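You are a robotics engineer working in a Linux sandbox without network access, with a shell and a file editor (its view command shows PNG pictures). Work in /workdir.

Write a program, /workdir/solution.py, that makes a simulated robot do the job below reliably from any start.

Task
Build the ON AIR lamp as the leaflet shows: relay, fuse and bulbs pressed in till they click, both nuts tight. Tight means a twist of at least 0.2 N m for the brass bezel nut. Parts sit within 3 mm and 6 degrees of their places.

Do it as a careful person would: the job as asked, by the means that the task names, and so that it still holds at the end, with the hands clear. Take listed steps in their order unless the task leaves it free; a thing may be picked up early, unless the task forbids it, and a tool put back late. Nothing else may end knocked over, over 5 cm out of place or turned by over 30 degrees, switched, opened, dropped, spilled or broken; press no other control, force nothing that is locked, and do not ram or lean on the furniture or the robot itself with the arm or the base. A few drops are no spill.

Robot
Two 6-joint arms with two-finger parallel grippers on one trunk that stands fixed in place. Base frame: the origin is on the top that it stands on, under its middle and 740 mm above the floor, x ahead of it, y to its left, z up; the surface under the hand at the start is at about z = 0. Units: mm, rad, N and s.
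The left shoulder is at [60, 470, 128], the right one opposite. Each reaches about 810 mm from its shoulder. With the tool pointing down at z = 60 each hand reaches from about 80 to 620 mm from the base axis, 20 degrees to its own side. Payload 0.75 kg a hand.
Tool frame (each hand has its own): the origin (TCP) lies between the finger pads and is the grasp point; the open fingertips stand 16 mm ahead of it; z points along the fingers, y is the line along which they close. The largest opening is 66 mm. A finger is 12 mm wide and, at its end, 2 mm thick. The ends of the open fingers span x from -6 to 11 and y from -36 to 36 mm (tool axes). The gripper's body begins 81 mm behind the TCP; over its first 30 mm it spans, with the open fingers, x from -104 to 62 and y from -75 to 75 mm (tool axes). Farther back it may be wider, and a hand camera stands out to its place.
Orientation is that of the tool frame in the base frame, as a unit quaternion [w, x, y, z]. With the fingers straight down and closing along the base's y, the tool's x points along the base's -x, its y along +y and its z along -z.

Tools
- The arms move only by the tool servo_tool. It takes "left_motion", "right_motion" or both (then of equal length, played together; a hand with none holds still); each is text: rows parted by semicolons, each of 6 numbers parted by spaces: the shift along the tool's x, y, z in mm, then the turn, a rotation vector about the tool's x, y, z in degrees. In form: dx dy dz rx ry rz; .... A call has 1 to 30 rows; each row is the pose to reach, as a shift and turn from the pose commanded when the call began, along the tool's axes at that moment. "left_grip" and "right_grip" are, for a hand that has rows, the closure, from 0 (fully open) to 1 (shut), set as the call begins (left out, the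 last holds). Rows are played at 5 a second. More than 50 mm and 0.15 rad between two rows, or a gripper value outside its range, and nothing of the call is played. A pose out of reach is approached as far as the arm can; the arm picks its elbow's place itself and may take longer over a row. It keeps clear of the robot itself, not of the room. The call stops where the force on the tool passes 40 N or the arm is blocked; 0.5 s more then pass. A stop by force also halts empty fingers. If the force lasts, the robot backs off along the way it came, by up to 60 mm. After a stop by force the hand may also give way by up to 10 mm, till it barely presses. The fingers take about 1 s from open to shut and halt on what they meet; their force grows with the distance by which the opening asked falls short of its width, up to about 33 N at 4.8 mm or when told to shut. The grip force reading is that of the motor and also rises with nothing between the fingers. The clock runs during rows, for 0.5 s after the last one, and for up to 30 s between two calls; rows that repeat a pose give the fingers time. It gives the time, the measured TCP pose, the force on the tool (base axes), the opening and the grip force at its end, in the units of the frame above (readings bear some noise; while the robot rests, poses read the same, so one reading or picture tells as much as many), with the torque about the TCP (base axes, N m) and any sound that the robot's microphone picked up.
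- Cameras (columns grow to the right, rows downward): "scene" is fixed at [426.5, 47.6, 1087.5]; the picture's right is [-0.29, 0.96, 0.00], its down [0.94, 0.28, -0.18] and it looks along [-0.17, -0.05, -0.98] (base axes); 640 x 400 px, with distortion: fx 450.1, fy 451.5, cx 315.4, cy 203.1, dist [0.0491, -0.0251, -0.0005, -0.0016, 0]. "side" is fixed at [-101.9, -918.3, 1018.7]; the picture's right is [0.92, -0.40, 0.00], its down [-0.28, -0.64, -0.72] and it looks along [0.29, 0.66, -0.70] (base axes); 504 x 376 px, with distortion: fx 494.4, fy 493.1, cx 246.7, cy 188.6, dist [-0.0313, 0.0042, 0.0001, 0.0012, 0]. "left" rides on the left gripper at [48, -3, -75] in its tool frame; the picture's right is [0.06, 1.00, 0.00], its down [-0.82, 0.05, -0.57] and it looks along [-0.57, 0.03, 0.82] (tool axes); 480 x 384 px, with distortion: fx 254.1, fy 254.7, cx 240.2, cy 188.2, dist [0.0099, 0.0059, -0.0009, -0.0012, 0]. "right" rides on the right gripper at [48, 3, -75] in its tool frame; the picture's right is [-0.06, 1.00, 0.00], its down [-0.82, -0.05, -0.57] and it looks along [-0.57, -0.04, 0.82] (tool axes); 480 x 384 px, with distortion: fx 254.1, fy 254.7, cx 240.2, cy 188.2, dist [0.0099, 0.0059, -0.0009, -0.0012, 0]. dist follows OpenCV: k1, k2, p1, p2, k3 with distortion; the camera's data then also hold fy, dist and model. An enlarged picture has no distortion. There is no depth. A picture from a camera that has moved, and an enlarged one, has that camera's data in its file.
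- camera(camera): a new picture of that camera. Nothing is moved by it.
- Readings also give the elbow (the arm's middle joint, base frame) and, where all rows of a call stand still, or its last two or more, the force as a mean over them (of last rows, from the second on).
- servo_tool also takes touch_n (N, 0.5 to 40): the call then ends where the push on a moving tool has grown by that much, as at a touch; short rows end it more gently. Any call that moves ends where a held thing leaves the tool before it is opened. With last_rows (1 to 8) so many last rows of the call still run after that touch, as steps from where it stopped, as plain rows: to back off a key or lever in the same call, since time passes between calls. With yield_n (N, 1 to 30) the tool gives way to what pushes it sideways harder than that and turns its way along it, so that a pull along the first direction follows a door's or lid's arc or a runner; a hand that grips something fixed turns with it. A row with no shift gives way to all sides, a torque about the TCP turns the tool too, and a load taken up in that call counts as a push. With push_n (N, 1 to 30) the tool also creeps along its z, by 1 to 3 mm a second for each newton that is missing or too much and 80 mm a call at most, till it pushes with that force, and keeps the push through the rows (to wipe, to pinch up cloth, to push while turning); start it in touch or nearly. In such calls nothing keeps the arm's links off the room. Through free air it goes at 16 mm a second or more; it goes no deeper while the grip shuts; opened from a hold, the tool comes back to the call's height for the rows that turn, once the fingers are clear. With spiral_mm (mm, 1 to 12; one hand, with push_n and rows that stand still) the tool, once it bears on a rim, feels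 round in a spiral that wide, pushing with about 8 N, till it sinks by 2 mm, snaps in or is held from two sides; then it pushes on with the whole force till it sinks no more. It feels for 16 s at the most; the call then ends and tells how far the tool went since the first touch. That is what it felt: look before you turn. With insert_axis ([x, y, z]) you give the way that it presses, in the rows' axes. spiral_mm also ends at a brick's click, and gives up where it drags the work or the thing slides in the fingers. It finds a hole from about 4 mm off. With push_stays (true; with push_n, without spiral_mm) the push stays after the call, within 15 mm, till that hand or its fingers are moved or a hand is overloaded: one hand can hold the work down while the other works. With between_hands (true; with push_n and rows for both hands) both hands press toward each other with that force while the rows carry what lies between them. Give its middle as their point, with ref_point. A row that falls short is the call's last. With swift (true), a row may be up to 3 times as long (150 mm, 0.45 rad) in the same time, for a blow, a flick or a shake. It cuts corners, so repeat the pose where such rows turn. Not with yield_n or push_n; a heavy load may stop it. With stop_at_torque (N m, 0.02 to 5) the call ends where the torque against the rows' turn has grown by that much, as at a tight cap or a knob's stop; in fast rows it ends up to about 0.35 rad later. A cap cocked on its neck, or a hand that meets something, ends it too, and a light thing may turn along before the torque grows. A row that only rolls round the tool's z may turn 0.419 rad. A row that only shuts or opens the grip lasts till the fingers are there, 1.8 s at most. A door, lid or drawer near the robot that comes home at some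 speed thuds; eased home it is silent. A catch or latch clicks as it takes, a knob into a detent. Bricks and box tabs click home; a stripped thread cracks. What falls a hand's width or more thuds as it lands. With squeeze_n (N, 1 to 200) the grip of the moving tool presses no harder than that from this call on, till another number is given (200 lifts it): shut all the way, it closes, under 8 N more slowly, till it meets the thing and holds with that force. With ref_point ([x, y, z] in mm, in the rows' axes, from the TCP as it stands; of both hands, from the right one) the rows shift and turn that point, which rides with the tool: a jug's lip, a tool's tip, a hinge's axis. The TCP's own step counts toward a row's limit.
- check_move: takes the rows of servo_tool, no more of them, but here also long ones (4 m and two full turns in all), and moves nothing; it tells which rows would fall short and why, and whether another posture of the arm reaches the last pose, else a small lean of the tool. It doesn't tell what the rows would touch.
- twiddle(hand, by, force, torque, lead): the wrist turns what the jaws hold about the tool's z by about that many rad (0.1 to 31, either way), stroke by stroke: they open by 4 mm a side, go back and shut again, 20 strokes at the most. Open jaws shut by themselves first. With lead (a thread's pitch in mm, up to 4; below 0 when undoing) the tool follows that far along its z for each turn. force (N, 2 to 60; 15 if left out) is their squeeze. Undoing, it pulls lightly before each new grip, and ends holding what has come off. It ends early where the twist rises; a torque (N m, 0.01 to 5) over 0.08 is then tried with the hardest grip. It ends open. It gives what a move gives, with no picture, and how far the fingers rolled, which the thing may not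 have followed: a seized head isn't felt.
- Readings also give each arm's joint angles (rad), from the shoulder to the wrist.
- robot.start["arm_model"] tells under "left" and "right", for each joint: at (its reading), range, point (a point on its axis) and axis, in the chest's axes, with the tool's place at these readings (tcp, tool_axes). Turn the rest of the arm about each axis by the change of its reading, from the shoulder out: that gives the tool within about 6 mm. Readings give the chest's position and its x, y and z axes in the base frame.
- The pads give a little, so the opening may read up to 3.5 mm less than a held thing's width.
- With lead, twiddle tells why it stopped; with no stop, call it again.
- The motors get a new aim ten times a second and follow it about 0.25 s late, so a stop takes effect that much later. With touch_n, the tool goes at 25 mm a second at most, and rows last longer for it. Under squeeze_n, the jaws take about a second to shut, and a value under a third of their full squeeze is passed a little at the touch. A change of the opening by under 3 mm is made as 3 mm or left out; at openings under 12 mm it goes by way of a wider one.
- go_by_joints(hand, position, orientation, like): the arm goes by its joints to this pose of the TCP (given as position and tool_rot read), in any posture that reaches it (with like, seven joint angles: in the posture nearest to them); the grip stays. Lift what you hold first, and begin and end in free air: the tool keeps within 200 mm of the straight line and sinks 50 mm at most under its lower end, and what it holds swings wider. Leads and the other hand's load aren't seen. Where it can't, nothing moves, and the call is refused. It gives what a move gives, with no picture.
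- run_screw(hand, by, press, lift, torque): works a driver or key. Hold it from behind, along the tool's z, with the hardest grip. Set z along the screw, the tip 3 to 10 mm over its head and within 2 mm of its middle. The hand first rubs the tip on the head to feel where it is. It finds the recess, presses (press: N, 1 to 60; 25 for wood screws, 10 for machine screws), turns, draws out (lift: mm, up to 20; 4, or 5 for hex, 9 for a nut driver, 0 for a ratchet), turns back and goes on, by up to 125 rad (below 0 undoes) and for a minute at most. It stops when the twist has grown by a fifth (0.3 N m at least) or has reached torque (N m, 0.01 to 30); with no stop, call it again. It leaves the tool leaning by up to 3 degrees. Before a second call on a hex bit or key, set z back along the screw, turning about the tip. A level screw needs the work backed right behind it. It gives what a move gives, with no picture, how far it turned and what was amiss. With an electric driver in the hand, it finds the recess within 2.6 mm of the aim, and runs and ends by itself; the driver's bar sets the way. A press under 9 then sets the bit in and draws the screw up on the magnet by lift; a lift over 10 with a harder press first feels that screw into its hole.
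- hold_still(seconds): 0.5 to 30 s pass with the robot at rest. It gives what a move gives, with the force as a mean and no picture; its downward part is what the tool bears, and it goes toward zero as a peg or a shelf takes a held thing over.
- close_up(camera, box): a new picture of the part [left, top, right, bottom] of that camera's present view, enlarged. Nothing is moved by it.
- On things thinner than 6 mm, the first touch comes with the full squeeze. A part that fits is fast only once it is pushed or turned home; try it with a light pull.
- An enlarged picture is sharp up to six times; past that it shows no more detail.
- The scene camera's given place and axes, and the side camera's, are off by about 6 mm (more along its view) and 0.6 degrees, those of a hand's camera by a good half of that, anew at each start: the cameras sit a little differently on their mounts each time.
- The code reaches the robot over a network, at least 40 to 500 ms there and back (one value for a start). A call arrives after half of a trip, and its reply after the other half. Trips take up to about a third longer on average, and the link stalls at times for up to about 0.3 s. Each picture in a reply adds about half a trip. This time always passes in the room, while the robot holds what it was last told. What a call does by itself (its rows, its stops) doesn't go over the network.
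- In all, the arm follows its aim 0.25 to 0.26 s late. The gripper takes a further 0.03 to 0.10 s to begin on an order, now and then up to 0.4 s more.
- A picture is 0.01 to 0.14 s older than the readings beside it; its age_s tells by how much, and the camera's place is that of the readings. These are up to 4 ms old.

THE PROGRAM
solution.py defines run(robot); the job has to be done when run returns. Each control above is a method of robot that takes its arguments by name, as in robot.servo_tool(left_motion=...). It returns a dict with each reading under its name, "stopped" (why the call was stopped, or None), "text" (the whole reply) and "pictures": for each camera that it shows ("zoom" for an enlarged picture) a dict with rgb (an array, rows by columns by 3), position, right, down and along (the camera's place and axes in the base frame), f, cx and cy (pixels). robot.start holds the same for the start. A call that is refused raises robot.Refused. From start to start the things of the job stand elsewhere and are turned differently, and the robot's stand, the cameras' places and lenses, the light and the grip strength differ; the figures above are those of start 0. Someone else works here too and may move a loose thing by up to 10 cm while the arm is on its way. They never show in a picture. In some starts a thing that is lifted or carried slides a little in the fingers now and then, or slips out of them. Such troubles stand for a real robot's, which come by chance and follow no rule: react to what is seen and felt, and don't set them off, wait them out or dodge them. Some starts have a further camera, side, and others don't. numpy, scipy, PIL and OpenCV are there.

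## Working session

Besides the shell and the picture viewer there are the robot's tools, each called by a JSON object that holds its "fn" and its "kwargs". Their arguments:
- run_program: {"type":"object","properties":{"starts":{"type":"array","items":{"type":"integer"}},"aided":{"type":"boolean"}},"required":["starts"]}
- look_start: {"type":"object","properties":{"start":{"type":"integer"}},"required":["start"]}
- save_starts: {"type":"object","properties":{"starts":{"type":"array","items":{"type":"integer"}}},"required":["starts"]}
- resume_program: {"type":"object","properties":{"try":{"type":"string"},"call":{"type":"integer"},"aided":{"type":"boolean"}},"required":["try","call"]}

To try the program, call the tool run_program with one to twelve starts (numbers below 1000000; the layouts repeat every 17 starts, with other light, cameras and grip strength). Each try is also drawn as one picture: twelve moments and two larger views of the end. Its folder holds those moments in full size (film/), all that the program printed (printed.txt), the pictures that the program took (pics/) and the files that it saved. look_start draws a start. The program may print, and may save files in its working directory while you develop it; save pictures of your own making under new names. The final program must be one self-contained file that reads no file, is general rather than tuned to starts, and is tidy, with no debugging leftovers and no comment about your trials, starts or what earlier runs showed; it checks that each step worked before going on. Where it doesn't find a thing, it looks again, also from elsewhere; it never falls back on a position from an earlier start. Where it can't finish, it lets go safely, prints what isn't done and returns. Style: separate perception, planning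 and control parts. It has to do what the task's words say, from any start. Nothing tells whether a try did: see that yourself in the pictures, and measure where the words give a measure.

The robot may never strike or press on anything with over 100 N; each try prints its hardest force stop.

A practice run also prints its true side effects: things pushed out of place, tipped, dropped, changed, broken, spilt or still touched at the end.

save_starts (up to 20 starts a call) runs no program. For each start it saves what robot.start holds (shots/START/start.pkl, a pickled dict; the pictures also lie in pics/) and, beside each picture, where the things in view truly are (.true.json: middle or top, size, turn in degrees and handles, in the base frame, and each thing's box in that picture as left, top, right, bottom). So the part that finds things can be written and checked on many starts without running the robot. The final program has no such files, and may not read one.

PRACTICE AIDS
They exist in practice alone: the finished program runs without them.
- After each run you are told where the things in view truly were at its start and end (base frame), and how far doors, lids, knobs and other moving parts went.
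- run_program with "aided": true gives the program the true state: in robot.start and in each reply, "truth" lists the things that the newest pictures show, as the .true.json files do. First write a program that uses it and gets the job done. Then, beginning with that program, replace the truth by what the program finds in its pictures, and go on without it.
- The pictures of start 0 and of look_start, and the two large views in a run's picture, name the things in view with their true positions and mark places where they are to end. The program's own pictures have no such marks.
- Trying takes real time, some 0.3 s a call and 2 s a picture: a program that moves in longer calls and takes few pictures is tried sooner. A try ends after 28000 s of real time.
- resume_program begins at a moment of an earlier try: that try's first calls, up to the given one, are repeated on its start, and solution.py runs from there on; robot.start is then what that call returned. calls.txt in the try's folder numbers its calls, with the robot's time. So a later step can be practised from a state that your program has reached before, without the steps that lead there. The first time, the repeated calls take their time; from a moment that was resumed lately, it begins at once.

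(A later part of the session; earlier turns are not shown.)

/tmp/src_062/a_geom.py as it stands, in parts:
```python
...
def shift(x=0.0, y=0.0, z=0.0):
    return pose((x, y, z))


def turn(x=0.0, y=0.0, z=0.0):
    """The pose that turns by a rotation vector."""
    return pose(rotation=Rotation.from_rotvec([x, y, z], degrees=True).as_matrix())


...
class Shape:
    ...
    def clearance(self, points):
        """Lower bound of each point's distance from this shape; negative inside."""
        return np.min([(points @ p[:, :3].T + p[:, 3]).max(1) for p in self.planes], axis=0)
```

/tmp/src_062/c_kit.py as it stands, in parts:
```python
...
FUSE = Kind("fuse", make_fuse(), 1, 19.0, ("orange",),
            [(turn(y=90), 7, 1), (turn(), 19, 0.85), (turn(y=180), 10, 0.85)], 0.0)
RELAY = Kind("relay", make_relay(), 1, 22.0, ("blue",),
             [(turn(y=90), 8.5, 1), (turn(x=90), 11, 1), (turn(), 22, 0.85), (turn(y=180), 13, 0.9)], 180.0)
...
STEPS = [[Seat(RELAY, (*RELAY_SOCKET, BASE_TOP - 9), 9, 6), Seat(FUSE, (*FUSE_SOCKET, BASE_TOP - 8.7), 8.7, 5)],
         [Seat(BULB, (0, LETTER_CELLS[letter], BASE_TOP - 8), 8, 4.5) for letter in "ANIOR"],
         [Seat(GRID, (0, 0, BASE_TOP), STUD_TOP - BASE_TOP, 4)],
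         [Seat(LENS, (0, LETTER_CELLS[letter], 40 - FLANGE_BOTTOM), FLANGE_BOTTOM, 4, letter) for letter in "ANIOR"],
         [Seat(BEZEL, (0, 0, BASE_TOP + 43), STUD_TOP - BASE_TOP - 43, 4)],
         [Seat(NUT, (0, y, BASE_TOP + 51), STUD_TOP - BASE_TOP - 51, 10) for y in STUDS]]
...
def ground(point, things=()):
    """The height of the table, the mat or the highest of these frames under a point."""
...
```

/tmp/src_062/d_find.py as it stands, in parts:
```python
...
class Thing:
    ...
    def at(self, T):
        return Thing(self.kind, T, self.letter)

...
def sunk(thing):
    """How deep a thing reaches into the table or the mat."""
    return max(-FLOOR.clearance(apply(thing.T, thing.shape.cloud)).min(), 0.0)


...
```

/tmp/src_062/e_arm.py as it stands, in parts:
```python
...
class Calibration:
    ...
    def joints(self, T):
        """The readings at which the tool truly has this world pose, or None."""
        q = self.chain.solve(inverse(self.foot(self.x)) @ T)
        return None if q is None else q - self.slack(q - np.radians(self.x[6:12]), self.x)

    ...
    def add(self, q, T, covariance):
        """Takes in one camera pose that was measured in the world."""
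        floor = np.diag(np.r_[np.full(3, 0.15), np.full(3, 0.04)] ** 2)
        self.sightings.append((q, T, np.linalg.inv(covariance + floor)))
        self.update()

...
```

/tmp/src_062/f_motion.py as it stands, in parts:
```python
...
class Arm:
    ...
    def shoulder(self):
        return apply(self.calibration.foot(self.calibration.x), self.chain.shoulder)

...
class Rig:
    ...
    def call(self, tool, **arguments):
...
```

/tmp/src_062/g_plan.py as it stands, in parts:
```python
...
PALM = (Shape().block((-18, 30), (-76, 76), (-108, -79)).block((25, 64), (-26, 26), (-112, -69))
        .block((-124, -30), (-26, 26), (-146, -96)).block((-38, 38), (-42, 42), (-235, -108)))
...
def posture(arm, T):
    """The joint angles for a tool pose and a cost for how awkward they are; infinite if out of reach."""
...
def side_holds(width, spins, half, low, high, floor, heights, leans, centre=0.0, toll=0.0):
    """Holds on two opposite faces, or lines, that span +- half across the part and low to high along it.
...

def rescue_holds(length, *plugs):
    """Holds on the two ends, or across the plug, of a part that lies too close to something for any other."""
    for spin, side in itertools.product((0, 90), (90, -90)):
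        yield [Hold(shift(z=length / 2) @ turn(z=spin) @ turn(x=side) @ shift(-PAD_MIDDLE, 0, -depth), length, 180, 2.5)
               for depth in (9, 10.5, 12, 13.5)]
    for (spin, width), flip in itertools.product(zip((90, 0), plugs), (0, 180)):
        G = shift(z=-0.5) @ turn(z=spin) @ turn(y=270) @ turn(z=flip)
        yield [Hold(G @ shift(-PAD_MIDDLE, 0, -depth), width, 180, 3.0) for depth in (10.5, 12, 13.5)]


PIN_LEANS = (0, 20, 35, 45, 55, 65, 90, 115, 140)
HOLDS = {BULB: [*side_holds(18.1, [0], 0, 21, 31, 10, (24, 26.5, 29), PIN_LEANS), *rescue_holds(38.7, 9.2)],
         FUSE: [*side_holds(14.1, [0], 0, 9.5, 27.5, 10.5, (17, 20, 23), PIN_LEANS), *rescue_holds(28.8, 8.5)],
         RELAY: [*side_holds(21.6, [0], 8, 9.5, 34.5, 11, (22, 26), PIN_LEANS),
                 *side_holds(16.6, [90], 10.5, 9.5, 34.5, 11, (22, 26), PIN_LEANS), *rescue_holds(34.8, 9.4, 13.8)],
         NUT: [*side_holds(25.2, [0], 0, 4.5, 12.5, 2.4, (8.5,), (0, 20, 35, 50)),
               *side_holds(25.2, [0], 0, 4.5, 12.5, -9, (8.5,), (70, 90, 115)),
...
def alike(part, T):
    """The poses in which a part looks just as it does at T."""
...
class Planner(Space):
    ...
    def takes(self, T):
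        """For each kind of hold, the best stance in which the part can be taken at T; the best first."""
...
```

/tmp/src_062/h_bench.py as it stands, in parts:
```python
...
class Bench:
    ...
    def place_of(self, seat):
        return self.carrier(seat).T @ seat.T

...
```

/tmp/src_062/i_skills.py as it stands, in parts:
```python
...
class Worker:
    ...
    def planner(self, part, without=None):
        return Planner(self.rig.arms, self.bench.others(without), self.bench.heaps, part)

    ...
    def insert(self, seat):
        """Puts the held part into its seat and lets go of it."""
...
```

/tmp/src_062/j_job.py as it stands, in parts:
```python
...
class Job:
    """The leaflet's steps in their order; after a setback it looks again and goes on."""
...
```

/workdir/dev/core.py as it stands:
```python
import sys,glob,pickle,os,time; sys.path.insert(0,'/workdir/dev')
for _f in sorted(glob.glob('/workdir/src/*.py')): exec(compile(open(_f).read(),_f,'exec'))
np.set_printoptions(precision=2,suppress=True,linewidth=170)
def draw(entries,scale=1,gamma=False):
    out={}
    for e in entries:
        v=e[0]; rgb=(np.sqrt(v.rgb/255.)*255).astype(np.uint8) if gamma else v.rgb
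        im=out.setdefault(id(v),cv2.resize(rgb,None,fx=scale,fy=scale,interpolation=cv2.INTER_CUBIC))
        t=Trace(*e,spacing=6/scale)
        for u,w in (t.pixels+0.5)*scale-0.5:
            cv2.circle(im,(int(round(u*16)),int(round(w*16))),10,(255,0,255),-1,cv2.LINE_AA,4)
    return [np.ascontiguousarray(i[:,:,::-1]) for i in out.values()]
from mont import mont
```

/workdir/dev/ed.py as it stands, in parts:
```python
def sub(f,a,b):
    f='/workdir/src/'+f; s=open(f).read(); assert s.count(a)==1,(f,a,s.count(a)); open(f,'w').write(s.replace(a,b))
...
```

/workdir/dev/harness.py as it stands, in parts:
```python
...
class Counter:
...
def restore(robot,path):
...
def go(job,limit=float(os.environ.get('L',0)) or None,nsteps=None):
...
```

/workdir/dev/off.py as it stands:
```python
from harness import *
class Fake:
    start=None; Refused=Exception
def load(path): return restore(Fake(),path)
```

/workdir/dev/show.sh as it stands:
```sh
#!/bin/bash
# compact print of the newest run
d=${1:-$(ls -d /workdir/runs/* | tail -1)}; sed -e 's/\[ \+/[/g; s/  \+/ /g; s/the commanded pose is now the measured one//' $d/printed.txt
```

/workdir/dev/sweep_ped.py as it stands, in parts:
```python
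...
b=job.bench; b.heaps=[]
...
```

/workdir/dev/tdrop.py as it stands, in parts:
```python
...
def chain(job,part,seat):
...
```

```bash
cd /workdir/dev; cat > t333.py <<'E'
from tdrop import *
job=load('061_start320/ck0074.pkl'); b=job.bench; arm=b.rig.arms[0]
part=next(t for t in b.things if t.kind is RELAY); seat=STEPS[0][0]
b.things=b.things[:4]+[part]
print('limits',np.degrees(arm.chain.limits).round().tolist(),arm.chain.lengths,arm.shoulder)
for yaw in (0,180,90,270):
    xy=arm.shoulder[:2]+(160,1)
    part.T=shift(*xy,8.5)@turn(z=yaw+3)@turn(y=90)@shift(z=-22)
    pl=job.worker.planner(part); print('yaw',yaw,[(k.hold.lean,round(float(k.cost),1)) for k in pl.takes(part.T)])
    seen=set()
    for depths in HOLDS[RELAY]:
        for hold in depths[:1]:
            for T in alike(part,part.T):
                tool=T@hold.G
                if -tool[2,2]<0.37 or abs(tool[2,1])>0.5: continue
                q=arm.calibration.joints(tool); key=(hold.lean,hold.width,tuple(tool[:3,0].round(1)))
                if key in seen: continue
                seen.add(key)
                print('   ',hold.lean,hold.width,'z',tool[:3,2].round(1),'x',tool[:3,0].round(1),None if q is None else np.degrees(q).round(),round(float(posture(arm,tool)[1]),1),'palm',round(float(pl.room.clearance(PALM,tool,30))))
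E
python t333.py; cat sweep_ped.py | head -30
```

```text
limits [[-175.0, 175.0], [-104.0, 70.0], [2.0, 178.0], [-175.0, 175.0], [-105.0, 126.0], [-175.0, 175.0]] [np.float64(305.86971082472354), np.float64(299.9971499864624), np.float64(199.72929179266623)] [-202.91  438.55  128.67]
yaw 0 [(65, 0.0), (55, 0.1), (65, 0.0), (55, 0.1)]
    35 21.6 z [-0.8 -0.  -0.6] x [ 0.6  0.  -0.8] [  -1.   22.  126.   -3.   88. -179.] inf palm 30
    35 21.6 z [-0.8 -0.  -0.6] x [-0.6 -0.   0.8] [ -1.  23. 125.  -3.  88.   1.] 0.0 palm 30
    45 21.6 z [-0.7 -0.  -0.7] x [ 0.7  0.  -0.7] [  -0.   15.  131.   -3.   80. -179.] inf palm 30
    45 21.6 z [-0.7 -0.  -0.7] x [-0.7 -0.   0.7] [ -0.  16. 130.  -3.  80.   1.] 0.0 palm 30
    55 21.6 z [-0.6 -0.  -0.8] x [ 0.8  0.  -0.6] [  -0.    7.  136.   -3.   73. -178.] inf palm 8
    55 21.6 z [-0.6 -0.  -0.8] x [-0.8 -0.   0.6] [ -0.   8. 135.  -3.  72.   2.] 0.0 palm 30
    65 21.6 z [-0.4 -0.  -0.9] x [ 0.9  0.  -0.4] [  -0.   -0.  142.   -3.   64. -178.] inf palm -19
    65 21.6 z [-0.4 -0.  -0.9] x [-0.9 -0.   0.4] [ -0.   0. 141.  -3.  64.   2.] 0.0 palm 26
    90 21.6 z [ 0. -0. -1.] x [1.  0.1 0. ] [   1.  -19.  157.   -4.   43. -177.] inf palm -73
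    90 21.6 z [ 0. -0. -1.] x [-1.  -0.1  0. ] [  1. -18. 157.  -4.  42.   3.] 0.0 palm -10
    115 21.6 z [ 0.4  0.  -0.9] x [0.9 0.  0.4] [   4.  -38.  173.  -12.   21. -167.] 0.5 palm -88
    115 21.6 z [ 0.4  0.  -0.9] x [-0.9 -0.  -0.4] [  4. -37. 173. -11.  20.  13.] 0.3 palm -51
    140 21.6 z [ 0.8  0.  -0.6] x [0.6 0.  0.8] [  51.  -15.  190. -126.   48.   -6.] inf palm -78
    140 21.6 z [ 0.8  0.  -0.6] x [-0.6 -0.  -0.8] [  41.  -28.  189. -126.   38.  159.] inf palm -72
    180 34.8 z [ 0. -0. -1.] x [-0.1  1.  -0. ] [  2. -22. 157.  -4.  46. -86.] 0.0 palm -28
    180 34.8 z [ 0. -0. -1.] x [ 0.1 -1.   0. ] [  0. -22. 157.  -4.  46.  93.] 0.0 palm -28
    180 13.8 z [ 0. -0. -1.] x [1.  0.1 0. ] [   1.  -27.  160.   -4.   48. -176.] inf palm -95
    180 13.8 z [ 0. -0. -1.] x [-1.  -0.1  0. ] [  1. -26. 160.  -4.  47.   4.] 0.0 palm -32
yaw 180 [(115, 0.0), (115, 0.0), (180, 0.1)]
    35 21.6 z [ 0.8  0.  -0.6] x [-0.6 -0.  -0.8] [ 137.   21.  190.  -70.   37. -145.] inf palm -72
    35 21.6 z [ 0.8  0.  -0.6] x [0.6 0.  0.8] [147.  22. 189. -58.  32.  31.] inf palm -71
    45 21.6 z [ 0.7  0.  -0.7] x [-0.7 -0.  -0.7] [ 25. -56. 185. -68.  21.  83.] inf palm -72
    45 21.6 z [ 0.7  0.  -0.7] x [0.7 0.  0.7] [ 30. -56. 186. -70.  25. -92.] inf palm -80
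    55 21.6 z [ 0.6  0.  -0.8] x [-0.8 -0.  -0.6] [  8. -49. 179. -25.  18.  28.] inf palm -66
    55 21.6 z [ 0.6  0.  -0.8] x [0.8 0.  0.6] [   9.  -50.  180.  -26.   18. -150.] inf palm -86
    65 21.6 z [ 0.4  0.  -0.9] x [-0.9 -0.  -0.4] [  4. -39. 172. -11.  23.  12.] 0.2 palm -52
    65 21.6 z [ 0.4  0.  -0.9] x [0.9 0.  0.4] [   4.  -40.  173.  -11.   23. -167.] 0.4 palm -88
    90 21.6 z [-0.  0. -1.] x [-1.  -0.1  0. ] [  1. -18. 157.  -4.  42.   3.] 0.0 palm -10
    90 21.6 z [-0.  0. -1.] x [1.  0.1 0. ] [   1.  -19.  157.   -4.   43. -177.] inf palm -73
    115 21.6 z [-0.4 -0.  -0.9] x [-0.9 -0.   0.4] [ -0.   1. 142.  -3.  63.   2.] 0.0 palm 25
    115 21.6 z [-0.4 -0.  -0.9] x [ 0.9  0.  -0.4] [  -0.    0.  143.   -3.   63. -178.] inf palm -21
    140 21.6 z [-0.8 -0.  -0.6] x [-0.6 -0.   0.8] [ -0.  20. 129.  -3.  82.   1.] 0.0 palm 30
    140 21.6 z [-0.8 -0.  -0.6] x [ 0.6  0.  -0.8] [  -0.   19.  129.   -3.   82. -179.] inf palm 30
    180 34.8 z [-0.  0. -1.] x [ 0.1 -1.  -0. ] [  0. -20. 155.  -4.  45.  93.] 0.0 palm -19
    180 34.8 z [-0.  0. -1.] x [-0.1  1.   0. ] [  2. -20. 155.  -4.  45. -86.] 0.0 palm -19
    180 13.8 z [-0.  0. -1.] x [-1.  -0.1  0. ] [  1. -16. 152.  -4.  45.   3.] 0.0 palm 12
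    180 13.8 z [-0.  0. -1.] x [1.  0.1 0. ] [   1.  -17.  153.   -4.   45. -177.] inf palm -50
yaw 90 []
    35 21.6 z [ 0.  -0.8 -0.6] x [-0.   0.6 -0.8] [ -47.   12.  147.   34.   71. -164.] 0.2 palm -7
    35 21.6 z [ 0.  -0.8 -0.6] x [ 0.  -0.6  0.8] [-48.  13. 147.  33.  71.  15.] 0.0 palm -9
    45 21.6 z [ 0.  -0.7 -0.7] x [-0.   0.7 -0.7] [ -43.    3.  150.   33.   65. -158.] 0.2 palm -14
    45 21.6 z [ 0.  -0.7 -0.7] x [ 0.  -0.7  0.7] [-43.   4. 150.  32.  65.  22.] 0.0 palm -17
    55 21.6 z [ 0.  -0.6 -0.8] x [-0.   0.8 -0.6] [ -36.   -5.  153.   30.   59. -148.] 0.1 palm -19
    55 21.6 z [ 0.  -0.6 -0.8] x [ 0.  -0.8  0.6] [-37.  -4. 153.  30.  59.  31.] 0.0 palm -20
    65 21.6 z [ 0.  -0.4 -0.9] x [-0.   0.9 -0.4] [ -27.  -12.  155.   25.   52. -136.] 0.1 palm -22
    65 21.6 z [ 0.  -0.4 -0.9] x [ 0.  -0.9  0.4] [-29. -11. 155.  25.  52.  43.] 0.0 palm -23
    90 21.6 z [ 0.  0. -1.] x [-0.1  1.   0. ] [  2. -19. 157.  -4.  42. -86.] 0.0 palm -23
    90 21.6 z [ 0.  0. -1.] x [ 0.1 -1.   0. ] [  0. -19. 157.  -4.  42.  93.] 0.0 palm -23
    115 21.6 z [-0.   0.4 -0.9] x [-0.   0.9  0.4] [ 29.  -9. 154. -32.  53. -38.] 0.0 palm -21
    115 21.6 z [-0.   0.4 -0.9] x [ 0.  -0.9 -0.4] [ 28. -10. 154. -32.  53. 141.] 0.1 palm -19
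    140 21.6 z [-0.   0.8 -0.6] x [-0.   0.6  0.8] [ 43.  11. 147. -40.  68. -16.] 0.1 palm -9
    140 21.6 z [-0.   0.8 -0.6] x [ 0.  -0.6 -0.8] [ 43.  10. 148. -40.  68. 163.] 0.2 palm -6
    180 34.8 z [ 0.  0. -1.] x [-1.  -0.1 -0. ] [  3. -20. 156.  -4.  45.   5.] 0.0 palm -10
    180 34.8 z [ 0.  0. -1.] x [1.  0.1 0. ] [   3.  -21.  157.   -4.   46. -175.] inf palm -72
    180 13.8 z [ 0.  0. -1.] x [-0.1  1.   0. ] [ 10. -21. 156.  -4.  46. -78.] 0.0 palm -23
    180 13.8 z [ 0.  0. -1.] x [ 0.1 -1.   0. ] [  8. -21. 156.  -4.  46. 101.] 0.0 palm -22
yaw 270 []
    35 21.6 z [-0.   0.8 -0.6] x [ 0.  -0.6 -0.8] [ 46.  13. 145. -39.  73. 165.] 0.2 palm 1
    35 21.6 z [-0.   0.8 -0.6] x [-0.   0.6  0.8] [ 46.  14. 145. -39.  73. -14.] 0.1 palm -1
    45 21.6 z [-0.   0.7 -0.7] x [ 0.  -0.7 -0.7] [ 42.   5. 148. -38.  67. 159.] 0.2 palm -6
    45 21.6 z [-0.   0.7 -0.7] x [-0.   0.7  0.7] [ 42.   6. 148. -38.  66. -20.] 0.1 palm -10
    55 21.6 z [-0.   0.6 -0.8] x [ 0.  -0.8 -0.6] [ 36.  -3. 151. -36.  61. 151.] 0.2 palm -15
    55 21.6 z [-0.   0.6 -0.8] x [-0.   0.8  0.6] [ 37.  -3. 151. -35.  60. -28.] 0.0 palm -16
    65 21.6 z [-0.   0.4 -0.9] x [ 0.  -0.9 -0.4] [ 28. -10. 154. -31.  54. 140.] 0.1 palm -19
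    65 21.6 z [-0.   0.4 -0.9] x [-0.   0.9  0.4] [ 29. -10. 154. -31.  54. -39.] 0.0 palm -20
    90 21.6 z [-0. -0. -1.] x [ 0.1 -1.   0. ] [  0. -19. 157.  -4.  42.  93.] 0.0 palm -23
    90 21.6 z [-0. -0. -1.] x [-0.1  1.   0. ] [  2. -19. 157.  -4.  42. -86.] 0.0 palm -23
    115 21.6 z [ 0.  -0.4 -0.9] x [ 0.  -0.9  0.4] [-28. -10. 155.  25.  51.  42.] 0.0 palm -23
    115 21.6 z [ 0.  -0.4 -0.9] x [-0.   0.9 -0.4] [ -27.  -11.  155.   26.   51. -137.] 0.1 palm -22
    140 21.6 z [ 0.  -0.8 -0.6] x [ 0.  -0.6  0.8] [-44.   9. 149.  34.  66.  18.] 0.0 palm -16
    140 21.6 z [ 0.  -0.8 -0.6] x [-0.   0.6 -0.8] [ -44.    8.  150.   35.   67. -162.] 0.2 palm -13
    180 34.8 z [-0. -0. -1.] x [ 1.   0.1 -0. ] [  -1.  -21.  157.   -4.   46. -178.] inf palm -73
    180 34.8 z [-0. -0. -1.] x [-1.  -0.1  0. ] [ -1. -21. 156.  -4.  45.   2.] 0.0 palm -10
    180 13.8 z [-0. -0. -1.] x [ 0.1 -1.   0. ] [ -8. -21. 156.  -4.  46.  85.] 0.0 palm -23
    180 13.8 z [-0. -0. -1.] x [-0.1  1.   0. ] [ -6. -21. 156.  -4.  46. -94.] 0.0 palm -23
from off import *
import core, collections
c=sorted(glob.glob('/workdir/runs/046_start2020/ck*.pkl'))
job=load(c[12][len('/workdir/runs/'):])
b=job.bench; b.heaps=[]
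name=sys.argv[1]; N=int(sys.argv[2])
if name=='lens':
    part=[t for t in b.things if t.letter=='O'][0]; seat=[s for s in STEPS[3] if s.letter=='O'][0]
else:
    job=load(c[0][len('/workdir/runs/'):]); b=job.bench; b.heaps=[]
    part=[t for t in b.things if t.kind.name==name][0]; seat=[s for s in sum(STEPS,[]) if s.kind.name==name][0]
b.things=[t for t in b.things if t.fitted or t is part or t.kind not in PARTS]
R=np.random.default_rng(1); res=collections.defaultdict(lambda:[0,0,0]); t0=time.time()
for k in range(N):
    arm=job.rig.arms[k%2]; true=np.array([-200,435 if arm.side>0 else -505,0.])
    d=R.uniform(135,195); a=np.radians(R.uniform(-15,100))*-arm.side
    mid=true+d*np.array([np.cos(a),np.sin(a),0])
    rest,h,_=part.kind.rests[0]
    slope=np.eye(4)
    if R.random()<0.4 and name=='lens':
        slope=turn(*np.cross(UP,unit(true-mid))*14); h=15+6-ground(mid)
    T=shift(mid[0],mid[1],ground(mid)+h+0.05)@slope@turn(z=R.uniform(0,360))@rest@shift(z=-part.kind.middle)
    while sunk(part.at(T))>0.3: T=shift(z=0.5)@T
    part.T=T
    leg=job.worker.planner(part).plan(b.place_of(seat))
    r=res[int(d//10*10),slope[2,2]<1]; r[0]+=1; r[1]+=leg is None; r[2]+=bool(leg and not leg[2])
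for k in sorted(res): print(k,'n, fail, stopover',res[k])
print(time.time()-t0)
```

```bash
cd /workdir/dev; cat > sweep2.py <<'E'
from tdrop import *
def one(k):
    R=np.random.default_rng(k); kind=KINDS[sys.argv[1]]
    job=load('061_start320/ck0074.pkl'); b=job.bench; b.heaps=[]
    part=next(t for t in b.things if t.kind is kind); seat=next(s for st in STEPS for s in st if s.kind is kind)
    b.things=b.things[:4]+[part]; arm=b.rig.arms[k%2]
    d=R.uniform(140,190); a=np.radians(R.uniform(-15,60))*-arm.side
    mid=arm.shoulder[:2]+d*np.array([np.cos(a),np.sin(a)]); rest,h,_=kind.rests[0]; yaw=R.uniform(0,360)
    T=shift(*mid,ground(mid)+h+0.05)@turn(z=yaw)@rest@shift(z=-kind.middle)
    while sunk(part.at(T))>0.3: T=shift(z=0.5)@T
    part.T=T; tk=job.worker.planner(part).takes(T)
    return int(d//10*10),len(tk)>0
if __name__=='__main__':
    with mp.Pool(2) as p: R=p.map(one,range(int(sys.argv[2])),1)
    print(sys.argv[1],{d:f"{sum(ok for e,ok in R if e==d)}/{sum(e==d for e,ok in R)}" for d in sorted({r[0] for r in R})})
E
export OMP_NUM_THREADS=1 OPENBLAS_NUM_THREADS=1
time python sweep2.py relay 100
cat > /tmp/e3.py <<'E'
import sys; sys.path.insert(0,'/workdir/dev')
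from ed import *
sub('g_plan.py','''def rescue_holds(length, *plugs):''','''def rescue_holds(length, spins, *plugs):''')
sub('g_plan.py','''itertools.product((0, 90), (90, -90)):''','''itertools.product(spins, (90, -90)):''')
sub('g_plan.py','''*rescue_holds(38.7, 9.2)]''','''*rescue_holds(38.7, [0], 9.2)]''')
sub('g_plan.py','''         FUSE: [*side_holds(14.1, [0], 0, 9.5, 27.5, 10.5, (17, 20, 23), PIN_LEANS), *rescue_holds(28.8, 8.5)],''','''         FUSE: [*side_holds(14.1, [0], 0, 9.5, 27.5, 10.5, (17, 20, 23), PIN_LEANS), *rescue_holds(28.8, [0], 8.5)],''')
sub('g_plan.py','''(22, 26), PIN_LEANS), *rescue_holds(34.8, 9.4, 13.8)],''','''(22, 26), PIN_LEANS),
                 *rescue_holds(34.8, range(0, 180, 30), 9.4, 13.8)],''')
E
python /tmp/e3.py; time python sweep2.py relay 100; time python sweep2.py bulb 60; python sweep2.py fuse 40; python sweep2.py nut 40
```

```text
relay {140: '9/11', 150: '23/23', 160: '20/21', 170: '23/23', 180: '21/22'}
relay {140: '11/11', 150: '23/23', 160: '21/21', 170: '23/23', 180: '22/22'}
bulb {140: '9/9', 150: '13/13', 160: '10/10', 170: '15/15', 180: '13/13'}
fuse {140: '7/7', 150: '9/9', 160: '8/8', 170: '7/7', 180: '9/9'}
nut {140: '7/7', 150: '9/9', 160: '8/8', 170: '7/7', 180: '9/9'}
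real	0m18.408s
user	0m34.684s
sys	0m0.148s

real	0m22.553s
user	0m42.288s
sys	0m0.144s

real	0m40.803s
user	1m16.421s
sys	0m0.127s
```

```bash
cd /workdir; cat > solution.py <<'E'
import sys; sys.path.insert(0,'/workdir/dev')
from harness import *
def run(robot):
    go(Job(Counter(robot)),nsteps=1)
E
```

```text
(no output)
```

{"fn": "run_program", "kwargs": {"starts": [333,334], "aided": true}}

```text
start 333: the program ran to its end; ended at 398 s after 162 calls; force stops 0; side effects: none; picture: runs/064_start333/film.png
truly, at the start (base frame, mm): white reflector grid middle [370.0, 35.0, 32.0], turned -90.0 degrees; red letter lens middle [187.0, -345.0, 21.0], turned -64.0 degrees; red letter lens middle [153.0, -179.0, 15.0], turned 142.0 degrees; red letter lens middle [283.0, 289.0, 21.0], turned -176.0 degrees; red letter lens middle [509.0, 445.0, 18.0], turned 139.0 degrees; red letter lens middle [157.0, 285.0, 16.0], turned 111.0 degrees; black lamp bezel middle [463.0, 35.0, 22.0], turned -90.0 degrees; blue tally relay middle [308.0, 473.0, 9.0], turned -178.0 degrees; orange fuse carrier middle [533.0, -363.0, 7.0], turned 60.0 degrees; push-in bulb middle [402.0, 334.0, 19.0], turned 65.0 degrees; push-in bulb middle [303.0, 424.0, 19.0], turned 12.0 degrees; push-in bulb middle [395.0, 476.0, 9.0], turned 110.0 degrees; push-in bulb middle [383.0, -263.0, 19.0], turned -31.0 degrees; push-in bulb middle [376.0, -157.0, 19.0], turned 81.0 degrees; brass bezel nut middle [377.0, -215.0, 17.0], turned 86.0 degrees; brass bezel nut middle [338.0, -256.0, 17.0], turned -96.0 degrees
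truly, at the end (base frame, mm): white reflector grid middle [370.0, 35.0, 32.0], turned -90.0 degrees; red letter lens middle [187.0, -345.0, 21.0], turned -64.0 degrees; red letter lens middle [152.0, -178.0, 15.0], turned 142.0 degrees; red letter lens middle [283.0, 289.0, 21.0], turned -176.0 degrees; red letter lens middle [509.0, 446.0, 18.0], turned 139.0 degrees; red letter lens middle [157.0, 285.0, 16.0], turned 111.0 degrees; black lamp bezel middle [463.0, 35.0, 22.0], turned -90.0 degrees; blue tally relay middle [272.0, 59.0, 35.0], turned 90.0 degrees; orange fuse carrier middle [246.0, 59.0, 32.0], turned -70.0 degrees; push-in bulb middle [402.0, 335.0, 19.0], turned 65.0 degrees; push-in bulb middle [303.0, 424.0, 19.0], turned 12.0 degrees; push-in bulb middle [395.0, 476.0, 9.0], turned 110.0 degrees; push-in bulb middle [383.0, -263.0, 19.0], turned -31.0 degrees; push-in bulb middle [376.0, -157.0, 19.0], turned 81.0 degrees; brass bezel nut middle [377.0, -215.0, 17.0], turned 86.0 degrees; brass bezel nut middle [338.0, -256.0, 17.0], turned -96.0 degrees

start 334: the program ran to its end; ended at 395 s after 185 calls; force stops 0; side effects: none; picture: runs/064_start334/film.png
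truly, at the start (base frame, mm): white reflector grid middle [370.0, 35.0, 32.0], turned -90.0 degrees; red letter lens middle [167.0, -253.0, 17.0], turned -36.0 degrees; red letter lens middle [189.0, -334.0, 21.0], turned 116.0 degrees; red letter lens middle [157.0, 276.0, 13.0], turned -92.0 degrees; red letter lens middle [321.0, 443.0, 19.0], turned -18.0 degrees; red letter lens middle [214.0, 381.0, 21.0], turned 28.0 degrees; black lamp bezel middle [463.0, 35.0, 22.0], turned -90.0 degrees; blue tally relay middle [441.0, 254.0, 19.0], turned -152.0 degrees; orange fuse carrier middle [380.0, -314.0, 17.0], turned 132.0 degrees; push-in bulb middle [480.0, 392.0, 19.0], turned 46.0 degrees; push-in bulb middle [459.0, 468.0, 9.0], turned -148.0 degrees; push-in bulb middle [391.0, 378.0, 19.0], turned -36.0 degrees; push-in bulb middle [490.0, -331.0, 19.0], turned -129.0 degrees; push-in bulb middle [305.0, -269.0, 19.0], turned -21.0 degrees; brass bezel nut middle [411.0, -244.0, 17.0], turned -152.0 degrees; brass bezel nut middle [499.0, -239.0, 17.0], turned -136.0 degrees
truly, at the end (base frame, mm): white reflector grid middle [386.0, -35.0, 32.0], turned -90.0 degrees; red letter lens middle [167.0, -253.0, 17.0], turned -35.0 degrees; red letter lens middle [189.0, -334.0, 21.0], turned 116.0 degrees; red letter lens middle [157.0, 276.0, 13.0], turned -92.0 degrees; red letter lens middle [321.0, 443.0, 19.0], turned -18.0 degrees; red letter lens middle [214.0, 381.0, 21.0], turned 28.0 degrees; black lamp bezel middle [463.0, 35.0, 22.0], turned -90.0 degrees; blue tally relay middle [272.0, 59.0, 35.0], turned 90.0 degrees; orange fuse carrier middle [246.0, 59.0, 32.0], turned -122.0 degrees; push-in bulb middle [479.0, 393.0, 19.0],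 turned 131.0 degrees; push-in bulb middle [459.0, 468.0, 9.0], turned -148.0 degrees; push-in bulb middle [389.0, 375.0, 19.0], turned -124.0 degrees; push-in bulb middle [487.0, -329.0, 19.0], turned 142.0 degrees; push-in bulb middle [304.0, -272.0, 19.0], turned -109.0 degrees; brass bezel nut middle [411.0, -244.0, 17.0], turned -152.0 degrees; brass bezel nut middle [499.0, -239.0, 17.0], turned -136.0 degrees
```

```bash
cd /workdir; cp /tmp/sol_062.py solution.py; for s in 333 334; do echo == $s; bash dev/show.sh runs/063_start$s | cut -c1-190 | grep -v -E "^ cal|^ *$" | head -70; done; ls runs/063_start33*/
```

```text
== 333
== 334sed: can't read runs/063_start333/printed.txt: No such file or directory
sed: can't read runs/063_start334/printed.txt: No such file or directory
ls: cannot access 'runs/063_start33*/': No such file or directory
```

```bash
cd /workdir; for s in 333 334; do echo == $s; bash dev/show.sh runs/064_start$s | cut -c1-190 | grep -v -E "^ cal.*agreeing|^ *$" | head -60; done; ls runs/064_start33*/
```

```text
== 333
 resume True [-0.45 0.34 0.14]
 resume True [-0.09 -0.1 0.41]
 frame base 0.95 [-1.85 0.01 0.96 0.13 4.07 0.01]
 frame grid 0.92 [-0.19 -0.18 0.86 -0.11 0.06 0.02]
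 frame bezel 0.97 [-0.02 -0.32 -2.32 -0.48 -0.22 -0.01]
 survey: gr[110,,,0] be[203,,,0] A[,23,254] I[250,412] bu[138,434] bu[,127,-291] nu[,,78,-291] N[-108,-215] re[,47,443] O[,-73,-379] nu[,117,-250] bu[,45,381] R[-104,,250] fu[,268,-392] bu[,
 cal 17.8/0.71(0.92,611) cal 2.7/1.10(0.89,612) cal 3.3/0.22(0.98,698) cal 1.2/0.35(0.95,631) cal 0.4/0.11(0.97,221) cal 0.3/0.17(0.97,295) cal 0.4/0.16(0.99,165) cal 0.8/0.11(0.98,326) agre
 cal 11.5/2.77(0.95,614) cal 9.6/0.79(0.93,523) cal 2.9/0.63(0.94,736) cal 1.5/0.22(0.98,625) cal 1.5/0.23(0.98,183) cal 0.6/0.66(0.97,305) cal 0.2/0.21(1.00,166) cal 0.5/0.10(0.99,330) agre
ck 70 SEAT relay [12. 24.] t=190
 #1 examine relay score 0.84 moved [0.2 -0.5 -0. ] [-2.7 -0.5 -1.1] cal 0.2/0.02(0.98,51)
 plan relay: left lean 55B w21.6 gap 7 G[20. 0. 24.6] cost 0.1+0.7+0.8 
 #2 hover relay score 0.87 moved [-0.1 0.1 -0.1] [0.4 -0. 0.1] cal 0.4/0.07(0.98,100)
 grasp off [-0.34 0.31 -0.16] closed 20.8 21.6
 #3 in hand relay score 0.97 moved [-0.2 0.2 -0.1] [0.1 -0.3 0. ] cal 0.6/0.03(0.98,104)
 #4 in hand relay score 1.00 moved [-0.1 0. 0.3] [0.1 0.2 0. ] cal 0.5/0.15(1.00,213)
 seat [0.08 0.07] 1.0 340
 lined up 0.25 9 sunk 0.68 [0.24 0.16] [0.4 2. 3.3]
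 push 7 [0.26 0.24 6.76] [0.2 -1.1 6.5]
 push 12 [0.25 0.31 4.99] [-0.8 -1.8 12.4]
 push 18 [0.33 0.36 3.62] [-0.2 2.6 19.1]
 [260 servo_tool] heard: snap 
 push 24 [0.5 0.13 -0.47] [0.2 -3.4 23.9]
 inserted [0.5 0.13 -0.47] 0.54 [0.2 -3.4 23.9] True
 seat [0.06 -0.23] 0.97 342
 #5 inspect relay score 0.95 moved [-0. 0. 0.] [-0. -0.9 0.5] cal 0.1/0.23(0.96,332)
 height 0.09 
ck 112 SEAT fuse [-14. 24.] t=273
 #6 examine fuse score 0.85 moved [1.2 -4.1 -10.2] [-1.6 -2.6 2.3] cal 0.4/0.20(1.00,131)
 plan fuse: right lean 65B w14.1 gap 7 G[20.1 0. 20.5] cost 0.1+0.9+1.6 
 #7 hover fuse score 0.88 moved [-0.2 0.1 0.1] [-0. -0. -0.] cal 1.2/0.22(0.98,196)
 grasp off [-0.03 0.2 0.71] closed 12.5 14.1
 #8 in hand fuse score 1.00 moved [0. 0.1 -0. ] [-0. 0.1 0. ] cal 0.5/0.09(1.00,41)
 #9 in hand fuse score 0.95 moved [0.1 0. -0.1] [-0. 0.2 0. ] cal 0.6/0.12(0.97,260)
 seat [0.03 -0.06] 0.95 365
 lined up 0.4 11 sunk -0.0 [-0.2 0.1] [0.6 -10.7 3.4]
 push 7 [0.02 0. 6.88] [0.8 -9.4 5.9]
 push 12 [-0.07 -0.04 4.87] [0.5 -12.9 11.3]
 push 12 [-0.14 -0.08 4.59] [-0.2 -3.9 12.6]
 [372 servo_tool] heard: snap 
 push 18 [-0.18 -0.19 0.13] [-1. 2.4 18. ]
 inserted [-0.18 -0.19 0.13] 0.71 [-1. 2.4 18. ] True
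 seat [-0. -0.03] 0.98 308
 #10 inspect fuse score 0.82 moved [0.1 0. 1. ] [-0. 0.3 0. ] cal 0.2/0.16(0.98,261)
 height 1.01 
The lamp is built.
real 434 cpu 30
== 334
 resume True [-0.12 -0.19 -0.04]
 resume True [-0.32 -0.32 0.75]
 frame base 0.99 [-0.18 -0.42 2.58 -0.35 0.27 -0. ]
 frame grid 1.0 [0.2 -0.1 0.9 -0.2 -0.31 -0.01]
 frame bezel 0.97 [0.49 0.28 -1.91 0.15 -0.4 0.05]
 survey: gr[110,,,0] be[203,,,0] N[,-71,-369] A[-103,,241] O[,-94,-288] R[-46,346] re[179,223] bu[205,437] nu[,151,-279] nu[,239,-274] fu[,120,-354] bu[,,38,-301] bu[,234,-360] bu[215,351] b
 cal 13.9/2.79(0.90,611) cal 6.7/0.49(0.96,585) cal 2.7/0.49(0.96,726) cal 1.5/0.48(0.95,625) cal 1.2/0.20(0.92,215) cal 1.0/0.50(0.94,310) cal 0.4/0.26(0.98,174) cal 0.6/0.16(0.95,342) agre
 cal 5.9/6.43(0.88,558) cal 6.4/1.07(0.89,600) cal 1.1/0.28(0.92,737) cal 1.4/0.31(0.97,661) cal 1.0/0.08(0.98,166) cal 0.3/0.43(0.95,307) cal 0.4/0.23(0.99,161) cal 0.8/0.12(0.99,330) agree
ck 64 SEAT relay [12. 24.] t=160
 #1 examine relay score 0.93 moved [0.2 0.3 -0.1] [-1.7 -0.1 -0.5] cal 0.4/0.11(0.97,198)
 plan relay: left lean 90A w21.6 gap 7 G[24. 0. 10.5] cost 0.2+0.7+0.0 stopover [88. 300. 18.]
 #2 hover relay score 0.90 moved [-0. -0.1 -0. ] [0.5 0.3 0. ] cal 0.2/0.14(0.97,210)
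 grasp off [-0.34 0.27 0.35] closed 20.9 21.6
 #3 in hand relay score 0.91 moved [-0.6 -0.1 -0.3] [-0. -0.5 0. ] cal 0.5/0.08(0.79,28)
 #4 in hand relay score 0.95 moved [-0.1 0.1 -0.1] [-0. -0.8 -0.1] cal 0.2/0.25(0.98,127)
 #5 examine relay score 0.94 moved [-0.1 -0.2 -0.1] [-0.2 0.4 0.5] cal 0.5/0.05(0.94,350)
 plan relay: left lean 45B w21.6 gap 7 G[17.6 0. 29.1] cost 0.6+0.7+0.4 
 #6 hover relay score 0.91 moved [0. -0.1 -0.1] [0.1 0. -0.3] cal 0.4/0.13(0.95,282)
 grasp off [0.76 0.05 0.02] closed 20.9 21.6
 #7 in hand relay score 1.00 moved [0.1 -0.1 0.2] [-0.1 -0.8 0.1] cal 0.3/0.10(0.93,96)
 #8 in hand relay score 0.97 moved [-0.2 0.1 -0.1] [-0. 0.1 0.1] cal 0.3/0.08(1.00,217)
 seat [-0.01 -0.03] 0.99 346
 lined up 0.28 1 sunk 1.38 [0.13 0.38] [-1.1 4.3 4.6]
 push 7 [0.17 0.24 6.69] [-0.3 1.7 8. ]
 push 12 [0.29 0.51 5.68] [-0.5 0.4 14.5]
 push 18 [0.28 0.57 4.75] [-0.2 -1.7 17.7]
 [272 servo_tool] heard: snap 
 push 24 [0.14 0.72 0.39] [0.4 -1.8 21.1]
 inserted [0.14 0.72 0.39] 0.59 [0.4 -1.8 21.1] True
 seat [-0.1 0.07] 0.94 357
 #9 inspect relay score 0.93 moved [0.1 0. 0.5] [0. 0.7 -0. ] cal 0.6/0.27(0.94,261)
 height 0.56 
ck 130 SEAT fuse [-14. 24.] t=283
 #10 examine fuse score 0.83 moved [-1.7 0. 0.9] [3.1 0.1 -3.1] cal 0.8/0.06(0.95,178)
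 plan fuse: right lean 45A w14.1 gap 7 G[-10. 0. 25.5] cost 0.7+0.9+1.6 
 #11 hover fuse score 0.79 moved [-0.4 -0.1 -0.2] [0.3 0. -0.6] cal 1.1/0.36(0.88,292)
 grasp off [0.35 0.01 -0.09] closed 12.6 14.1
 #12 in hand fuse score 0.71 moved [0.1 -0. 0.1] [0. 0.3 0. ] cal 0.5/0.11(0.97,255)
 #13 in hand fuse score 0.74 moved [0.1 0. -0.1] [0. 0.1 0. ] cal 1.2/0.30(0.96,206)
 seat [-0.01 0.17] 0.99 309
 lined up 0.3 5 sunk 0.06 [-0.13 1.36] [1. -4.6 4.9]
 aimed anew [-0.13 1.36]
 lined up 0.12 6 sunk 0.8 [0.06 0.75] [0. -3.2 3.2]
 push 7 [-0.22 -0.16 7.48] [2.5 1.2 4.6]
 push 12 [-0.19 -0.1 6. ] [2.3 6.6 10.4]
 push 12 [-0.05 -0.07 5.2 ] [0.7 1.7 12.2]
 push 18 [0.07 -0.34 4.13] [2.2 4.1 17.4]
 push 24 [-0.19 -0.18 3.01] [2.6 7.2 18.5]
 [370 servo_tool] heard: snap 
 push 30 [-0.33 -0.32 -0.61] [2.4 5.3 24.5]
 inserted [-0.33 -0.32 -0.61] 0.16 [2.4 5.3 24.5] True
 seat [-0.08 0.14] 0.99 430
 #14 inspect fuse score 0.81 moved [0. 0. 0.] [0.4 0. 0. ] cal 0.7/0.17(0.99,365)
 height 0.05 
The lamp is built.
real 454 cpu 30
runs/064_start333/:
calls.txt
ck0070.pkl
ck0112.pkl
film
film.png
pics
printed.txt
solution.py

runs/064_start334/:
calls.txt
ck0064.pkl
ck0130.pkl
film
film.png
fit012.pkl
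fit012a.jpg
pics
printed.txt
solution.py
```

```bash
cd /workdir; tail -2 runs/062_start333/calls.txt; cat > solution.py <<'E'
import sys; sys.path.insert(0,'/workdir/dev')
from harness import *
def run(robot):
    job=restore(robot,'064_start333/ck0070.pkl'); b=job.bench; job.rig.robot.n=261
    job.rig.call('hold_still',seconds=0.5)
    for a in job.rig.arms: a.aim,a.aim_known=a.q,False
    s=STEPS[0][1]; t=next(t for t in b.things if t.kind is FUSE); t.T=b.place_of(s); t.seat=s; t.fitted=True
    job.open_seats=[[STEPS[0][0]]]; job.stale=True
    go(job)
E
awk 'NR>=60 && NR<=200' runs/062_start334/calls.txt | awk '{printf "%s:%s:%s ", $1,$2,substr($4,1,4)}'; echo; ls runs/062_start334/pics | grep -v json | head -90 | tr '\n' ' '
```

```text
260 649.1 s servo_tool
261 655.5 s servo_tool
60:149.0:serv 61:150.2:hold 62:150.4:came 63:157.4:serv 64:160.3:serv 65:166.0:serv 66:167.2:hold 67:167.4:came 68:174.5:serv 69:176.2:serv 70:177.4:hold 71:177.7:came 72:180.9:hold 73:182.3:serv 74:184.2:serv 75:189.6:serv 76:189.8:came 77:190.1:clos 78:190.5:clos 79:190.8:clos 80:198.7:serv 81:199.9:hold 82:200.1:came 83:207.3:serv 84:208.2:serv 85:209.4:hold 86:209.6:came 87:219.0:serv 88:221.5:serv 89:222.7:hold 90:222.9:came 91:224.4:hold 92:225.7:serv 93:227.7:serv 94:233.4:serv 95:233.6:came 96:234.0:clos 97:234.3:clos 98:234.6:clos 99:240.6:serv 100:241.9:hold 101:242.1:came 102:249.2:serv 103:250.1:serv 104:251.3:hold 105:251.5:came 106:260.8:serv 107:264.5:serv 108:265.7:hold 109:265.9:came 110:268.1:serv 111:269.9:serv 112:270.8:serv 113:271.7:serv 114:272.6:serv 115:274.6:serv 116:276.5:serv 117:277.7:hold 118:277.9:came 119:285.1:serv 120:288.6:serv 121:289.8:hold 122:290.0:came 123:291.8:serv 124:292.8:serv 125:293.7:serv 126:294.6:serv 127:295.5:serv 128:296.4:serv 129:298.2:serv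 130:299.9:serv 131:301.6:serv 132:303.3:serv 133:305.0:serv 134:306.8:serv 135:307.9:serv 136:309.4:serv 137:311.3:serv 138:318.1:serv 139:319.1:serv 140:320.8:serv 141:322.0:hold 142:322.2:came 143:330.0:serv 144:331.5:serv 145:336.4:serv 146:337.6:hold 147:337.8:came 148:344.8:serv 149:345.7:serv 150:346.9:hold 151:347.1:came 152:356.2:serv 153:358.9:serv 154:360.2:hold 155:360.4:came 156:361.9:hold 157:363.2:serv 158:365.1:serv 159:370.9:serv 160:371.1:came 161:371.4:clos 162:371.8:clos 163:372.1:clos 164:378.0:serv 165:379.2:hold 166:379.4:came 167:386.5:serv 168:387.4:serv 169:388.6:hold 170:388.9:came 171:398.0:serv 172:400.7:serv 173:401.9:hold 174:402.1:came 175:403.7:hold 176:405.0:serv 177:406.9:serv 178:412.7:serv 179:412.9:came 180:413.2:clos 181:413.6:clos 182:413.9:clos 183:420.7:serv 184:421.9:hold 185:422.1:came 186:429.2:serv 187:430.1:serv 188:431.4:hold 189:431.6:came 190:437.0:serv 191:438.2:hold 192:438.4:came 193:440.2:serv 194:441.9:serv 195:442.9:serv 196:444.6:serv 197:446.5:serv 198:447.7:hold 199:447.9:came 200:454.1:serv 
000_left.png 000_right.png 000_scene.png 000_side.png 007_scene.png 008_zoom.png 009_zoom.png 010_zoom.png 014_left.png 018_left.png 023_left.png 027_left.png 031_left.png 035_left.png 039_left.png 044_left.png 051_right.png 055_right.png 060_right.png 064_right.png 068_right.png 072_right.png 076_right.png 081_right.png 088_left.png 093_left.png 099_scene.png 1006_left.png 100_zoom.png 1012_left.png 1017_right.png 101_zoom.png 1021_right.png 1026_right.png 102_zoom.png 1036_right.png 1040_right.png 1051_right.png 1058_right.png 1065_left.png 1069_left.png 106_left.png 1078_left.png 1088_left.png 1098_left.png 110_left.png 1112_left.png 1126_left.png 1135_left.png 1147_left.png 115_left.png 1169_left.png 1173_right.png 1177_right.png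 1180_right.png 1188_right.png 1191_right.png 1197_right.png 1204_right.png 1210_right.png 1214_right.png 121_scene.png 1225_right.png 122_zoom.png 1236_right.png 123_zoom.png 124_zoom.png 1250_right.png 1264_right.png 1275_right.png 127_right.png 1289_right.png 1304_right.png 132_right.png 137_right.png 146_right.png 151_right.png 173_right.png 179_left.png 183_left.png 188_left.png 193_scene.png 194_zoom.png 195_zoom.png 196_zoom.png 199_left.png 203_left.png 208_left.png 213_scene.png 214_zoom.png 
```

{"fn": "resume_program", "kwargs": {"try": "062_start333", "call": 261, "aided": true}}

```text
start 333: the program ran to its end; ended at 824 s after 80 calls; force stops 0; side effects: none; picture: runs/065_start333/film.png
truly, at the start (base frame, mm): white reflector grid middle [370.0, 35.0, 32.0], turned -90.0 degrees; red letter lens middle [187.0, -345.0, 21.0], turned -64.0 degrees; red letter lens middle [153.0, -179.0, 15.0], turned 142.0 degrees; red letter lens middle [283.0, 289.0, 21.0], turned -176.0 degrees; red letter lens middle [509.0, 445.0, 18.0], turned 139.0 degrees; red letter lens middle [157.0, 285.0, 16.0], turned 111.0 degrees; black lamp bezel middle [463.0, 35.0, 22.0], turned -90.0 degrees; blue tally relay middle [308.0, 473.0, 9.0], turned -178.0 degrees; orange fuse carrier middle [533.0, -363.0, 7.0], turned 60.0 degrees; push-in bulb middle [402.0, 334.0, 19.0], turned 65.0 degrees; push-in bulb middle [303.0, 424.0, 19.0], turned 12.0 degrees; push-in bulb middle [395.0, 476.0, 9.0], turned 110.0 degrees; push-in bulb middle [383.0, -263.0, 19.0], turned -31.0 degrees; push-in bulb middle [376.0, -157.0, 19.0], turned 81.0 degrees; brass bezel nut middle [377.0, -215.0, 17.0], turned 86.0 degrees; brass bezel nut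 middle [338.0, -256.0, 17.0], turned -96.0 degrees
truly, at the end (base frame, mm): white reflector grid middle [370.0, 35.0, 32.0], turned -90.0 degrees; red letter lens middle [187.0, -345.0, 21.0], turned -64.0 degrees; red letter lens middle [152.0, -178.0, 15.0], turned 142.0 degrees; red letter lens middle [283.0, 289.0, 21.0], turned -176.0 degrees; red letter lens middle [509.0, 446.0, 18.0], turned 139.0 degrees; red letter lens middle [157.0, 285.0, 16.0], turned 111.0 degrees; black lamp bezel middle [463.0, 35.0, 22.0], turned -90.0 degrees; blue tally relay middle [272.0, 59.0, 35.0], turned 90.0 degrees; orange fuse carrier middle [246.0, 59.0, 32.0], turned -70.0 degrees; push-in bulb middle [402.0, 335.0, 19.0], turned 65.0 degrees; push-in bulb middle [303.0, 424.0, 19.0], turned 12.0 degrees; push-in bulb middle [395.0, 476.0, 9.0], turned 110.0 degrees; push-in bulb middle [383.0, -263.0, 19.0], turned -31.0 degrees; push-in bulb middle [376.0, -157.0, 19.0], turned 81.0 degrees; brass bezel nut middle [377.0, -215.0, 17.0], turned 86.0 degrees; brass bezel nut middle [338.0, -256.0, 17.0], turned -96.0 degrees
```

```bash
cd /workdir; cp /tmp/sol_062.py solution.py; bash dev/show.sh | cut -c1-190 | grep -v -E "^ *$" | head -70
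```

```text
 resume True [0.23 -0.02 0.16]
 resume True [-0.01 -0.38 -0.2 ]
 frame base 0.94 [-0.95 0.19 2.33 0.4 2.63 -0.05]
 frame grid 0.94 [-0.37 0. 0.02 0.03 0.55 -0.01]
 frame bezel 0.97 [-0.02 0.04 -0.02 -0.13 -0.05 0.01]
 survey: gr[110,,,0] be[203,,,0] A[,23,254] I[250,412] bu[138,434] bu[,127,-291] nu[,,78,-291] N[-108,-215] O[,-73,-379] nu[,117,-250] bu[,45,381] R[-104,,250] bu[,124,-194] bu[134,303] re[-
ck 274 SEAT relay [12. 24.] t=660
 #1 examine relay score 0.74 moved [-0.1 -0.7 0. ] [-0.9 -4.5 -0.3] cal 0.6/0.17(1.00,71)
 plan relay: left lean 180A w34.8 gap 7 G[2. -17.4 10.5] cost 0.0+2.5+0.0 stopover [9. 311. 18.]
 #2 hover relay score 0.85 moved [-0. 0. -0.] [0. 0.1 -0.4] cal 0.5/0.06(0.98,62)
 grasp off [0.6 0.22 -0.18] closed 33.9 34.8
 #3 in hand relay score 0.99 moved [0.1 -0. 0. ] [-0.1 0. 0.1] cal 0.4/0.07(1.00,24)
 #4 in hand relay score 0.89 moved [0. 0. -0.] [-0. 0. 0.1] cal 0.3/0.13(0.98,57)
 #5 examine relay score 0.94 moved [0.2 -0.1 -0.4] [-0.7 0.6 -0.4] cal 0.3/0.06(0.99,91)
 plan relay: left lean 45A w21.6 gap 7 G[-16.4 0. 30.4] cost 0.5+0.7+1.3 
 #6 hover relay score 0.93 moved [-0.1 -0. 0. ] [-0.1 0.2 0.4] cal 0.7/0.09(0.94,154)
 grasp off [-0.1 0.26 0.11] closed 20.8 21.6
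 #7 in hand relay score 0.73 moved [-0.1 -0. 0. ] [0. -0.2 -0. ] cal 0.3/0.06(0.96,46)
 #8 in hand relay score 0.93 moved [-0.3 0. 0. ] [0. 0.7 0. ] cal 0.3/0.17(1.00,89)
 seat [0.02 -0.1 ] 1.0 119
 lined up 0.45 7 sunk 1.17 [-0.05 0.15] [-1. 4.4 3.9]
 push 7 [-0.16 -0.03 6.46] [0. -2.1 6.3]
 push 12 [-0.2 0. 5.24] [0.2 1. 12.2]
 push 18 [-0.29 -0.12 4. ] [-1. 0.7 19. ]
 [802 servo_tool] heard: snap 
 push 24 [-0.36 -0.02 -0.39] [0.7 -2.7 21.8]
 inserted [-0.36 -0.02 -0.39] 0.55 [0.7 -2.7 21.8] True
 seat [0.02 -0.03] 0.98 640
 #9 inspect relay score 0.94 moved [-0. -0. -0.] [-0.9 0.5 -0.6] cal 0.3/0.09(0.97,437)
 height 0.11 
The lamp is built.
real 219 cpu 16
```

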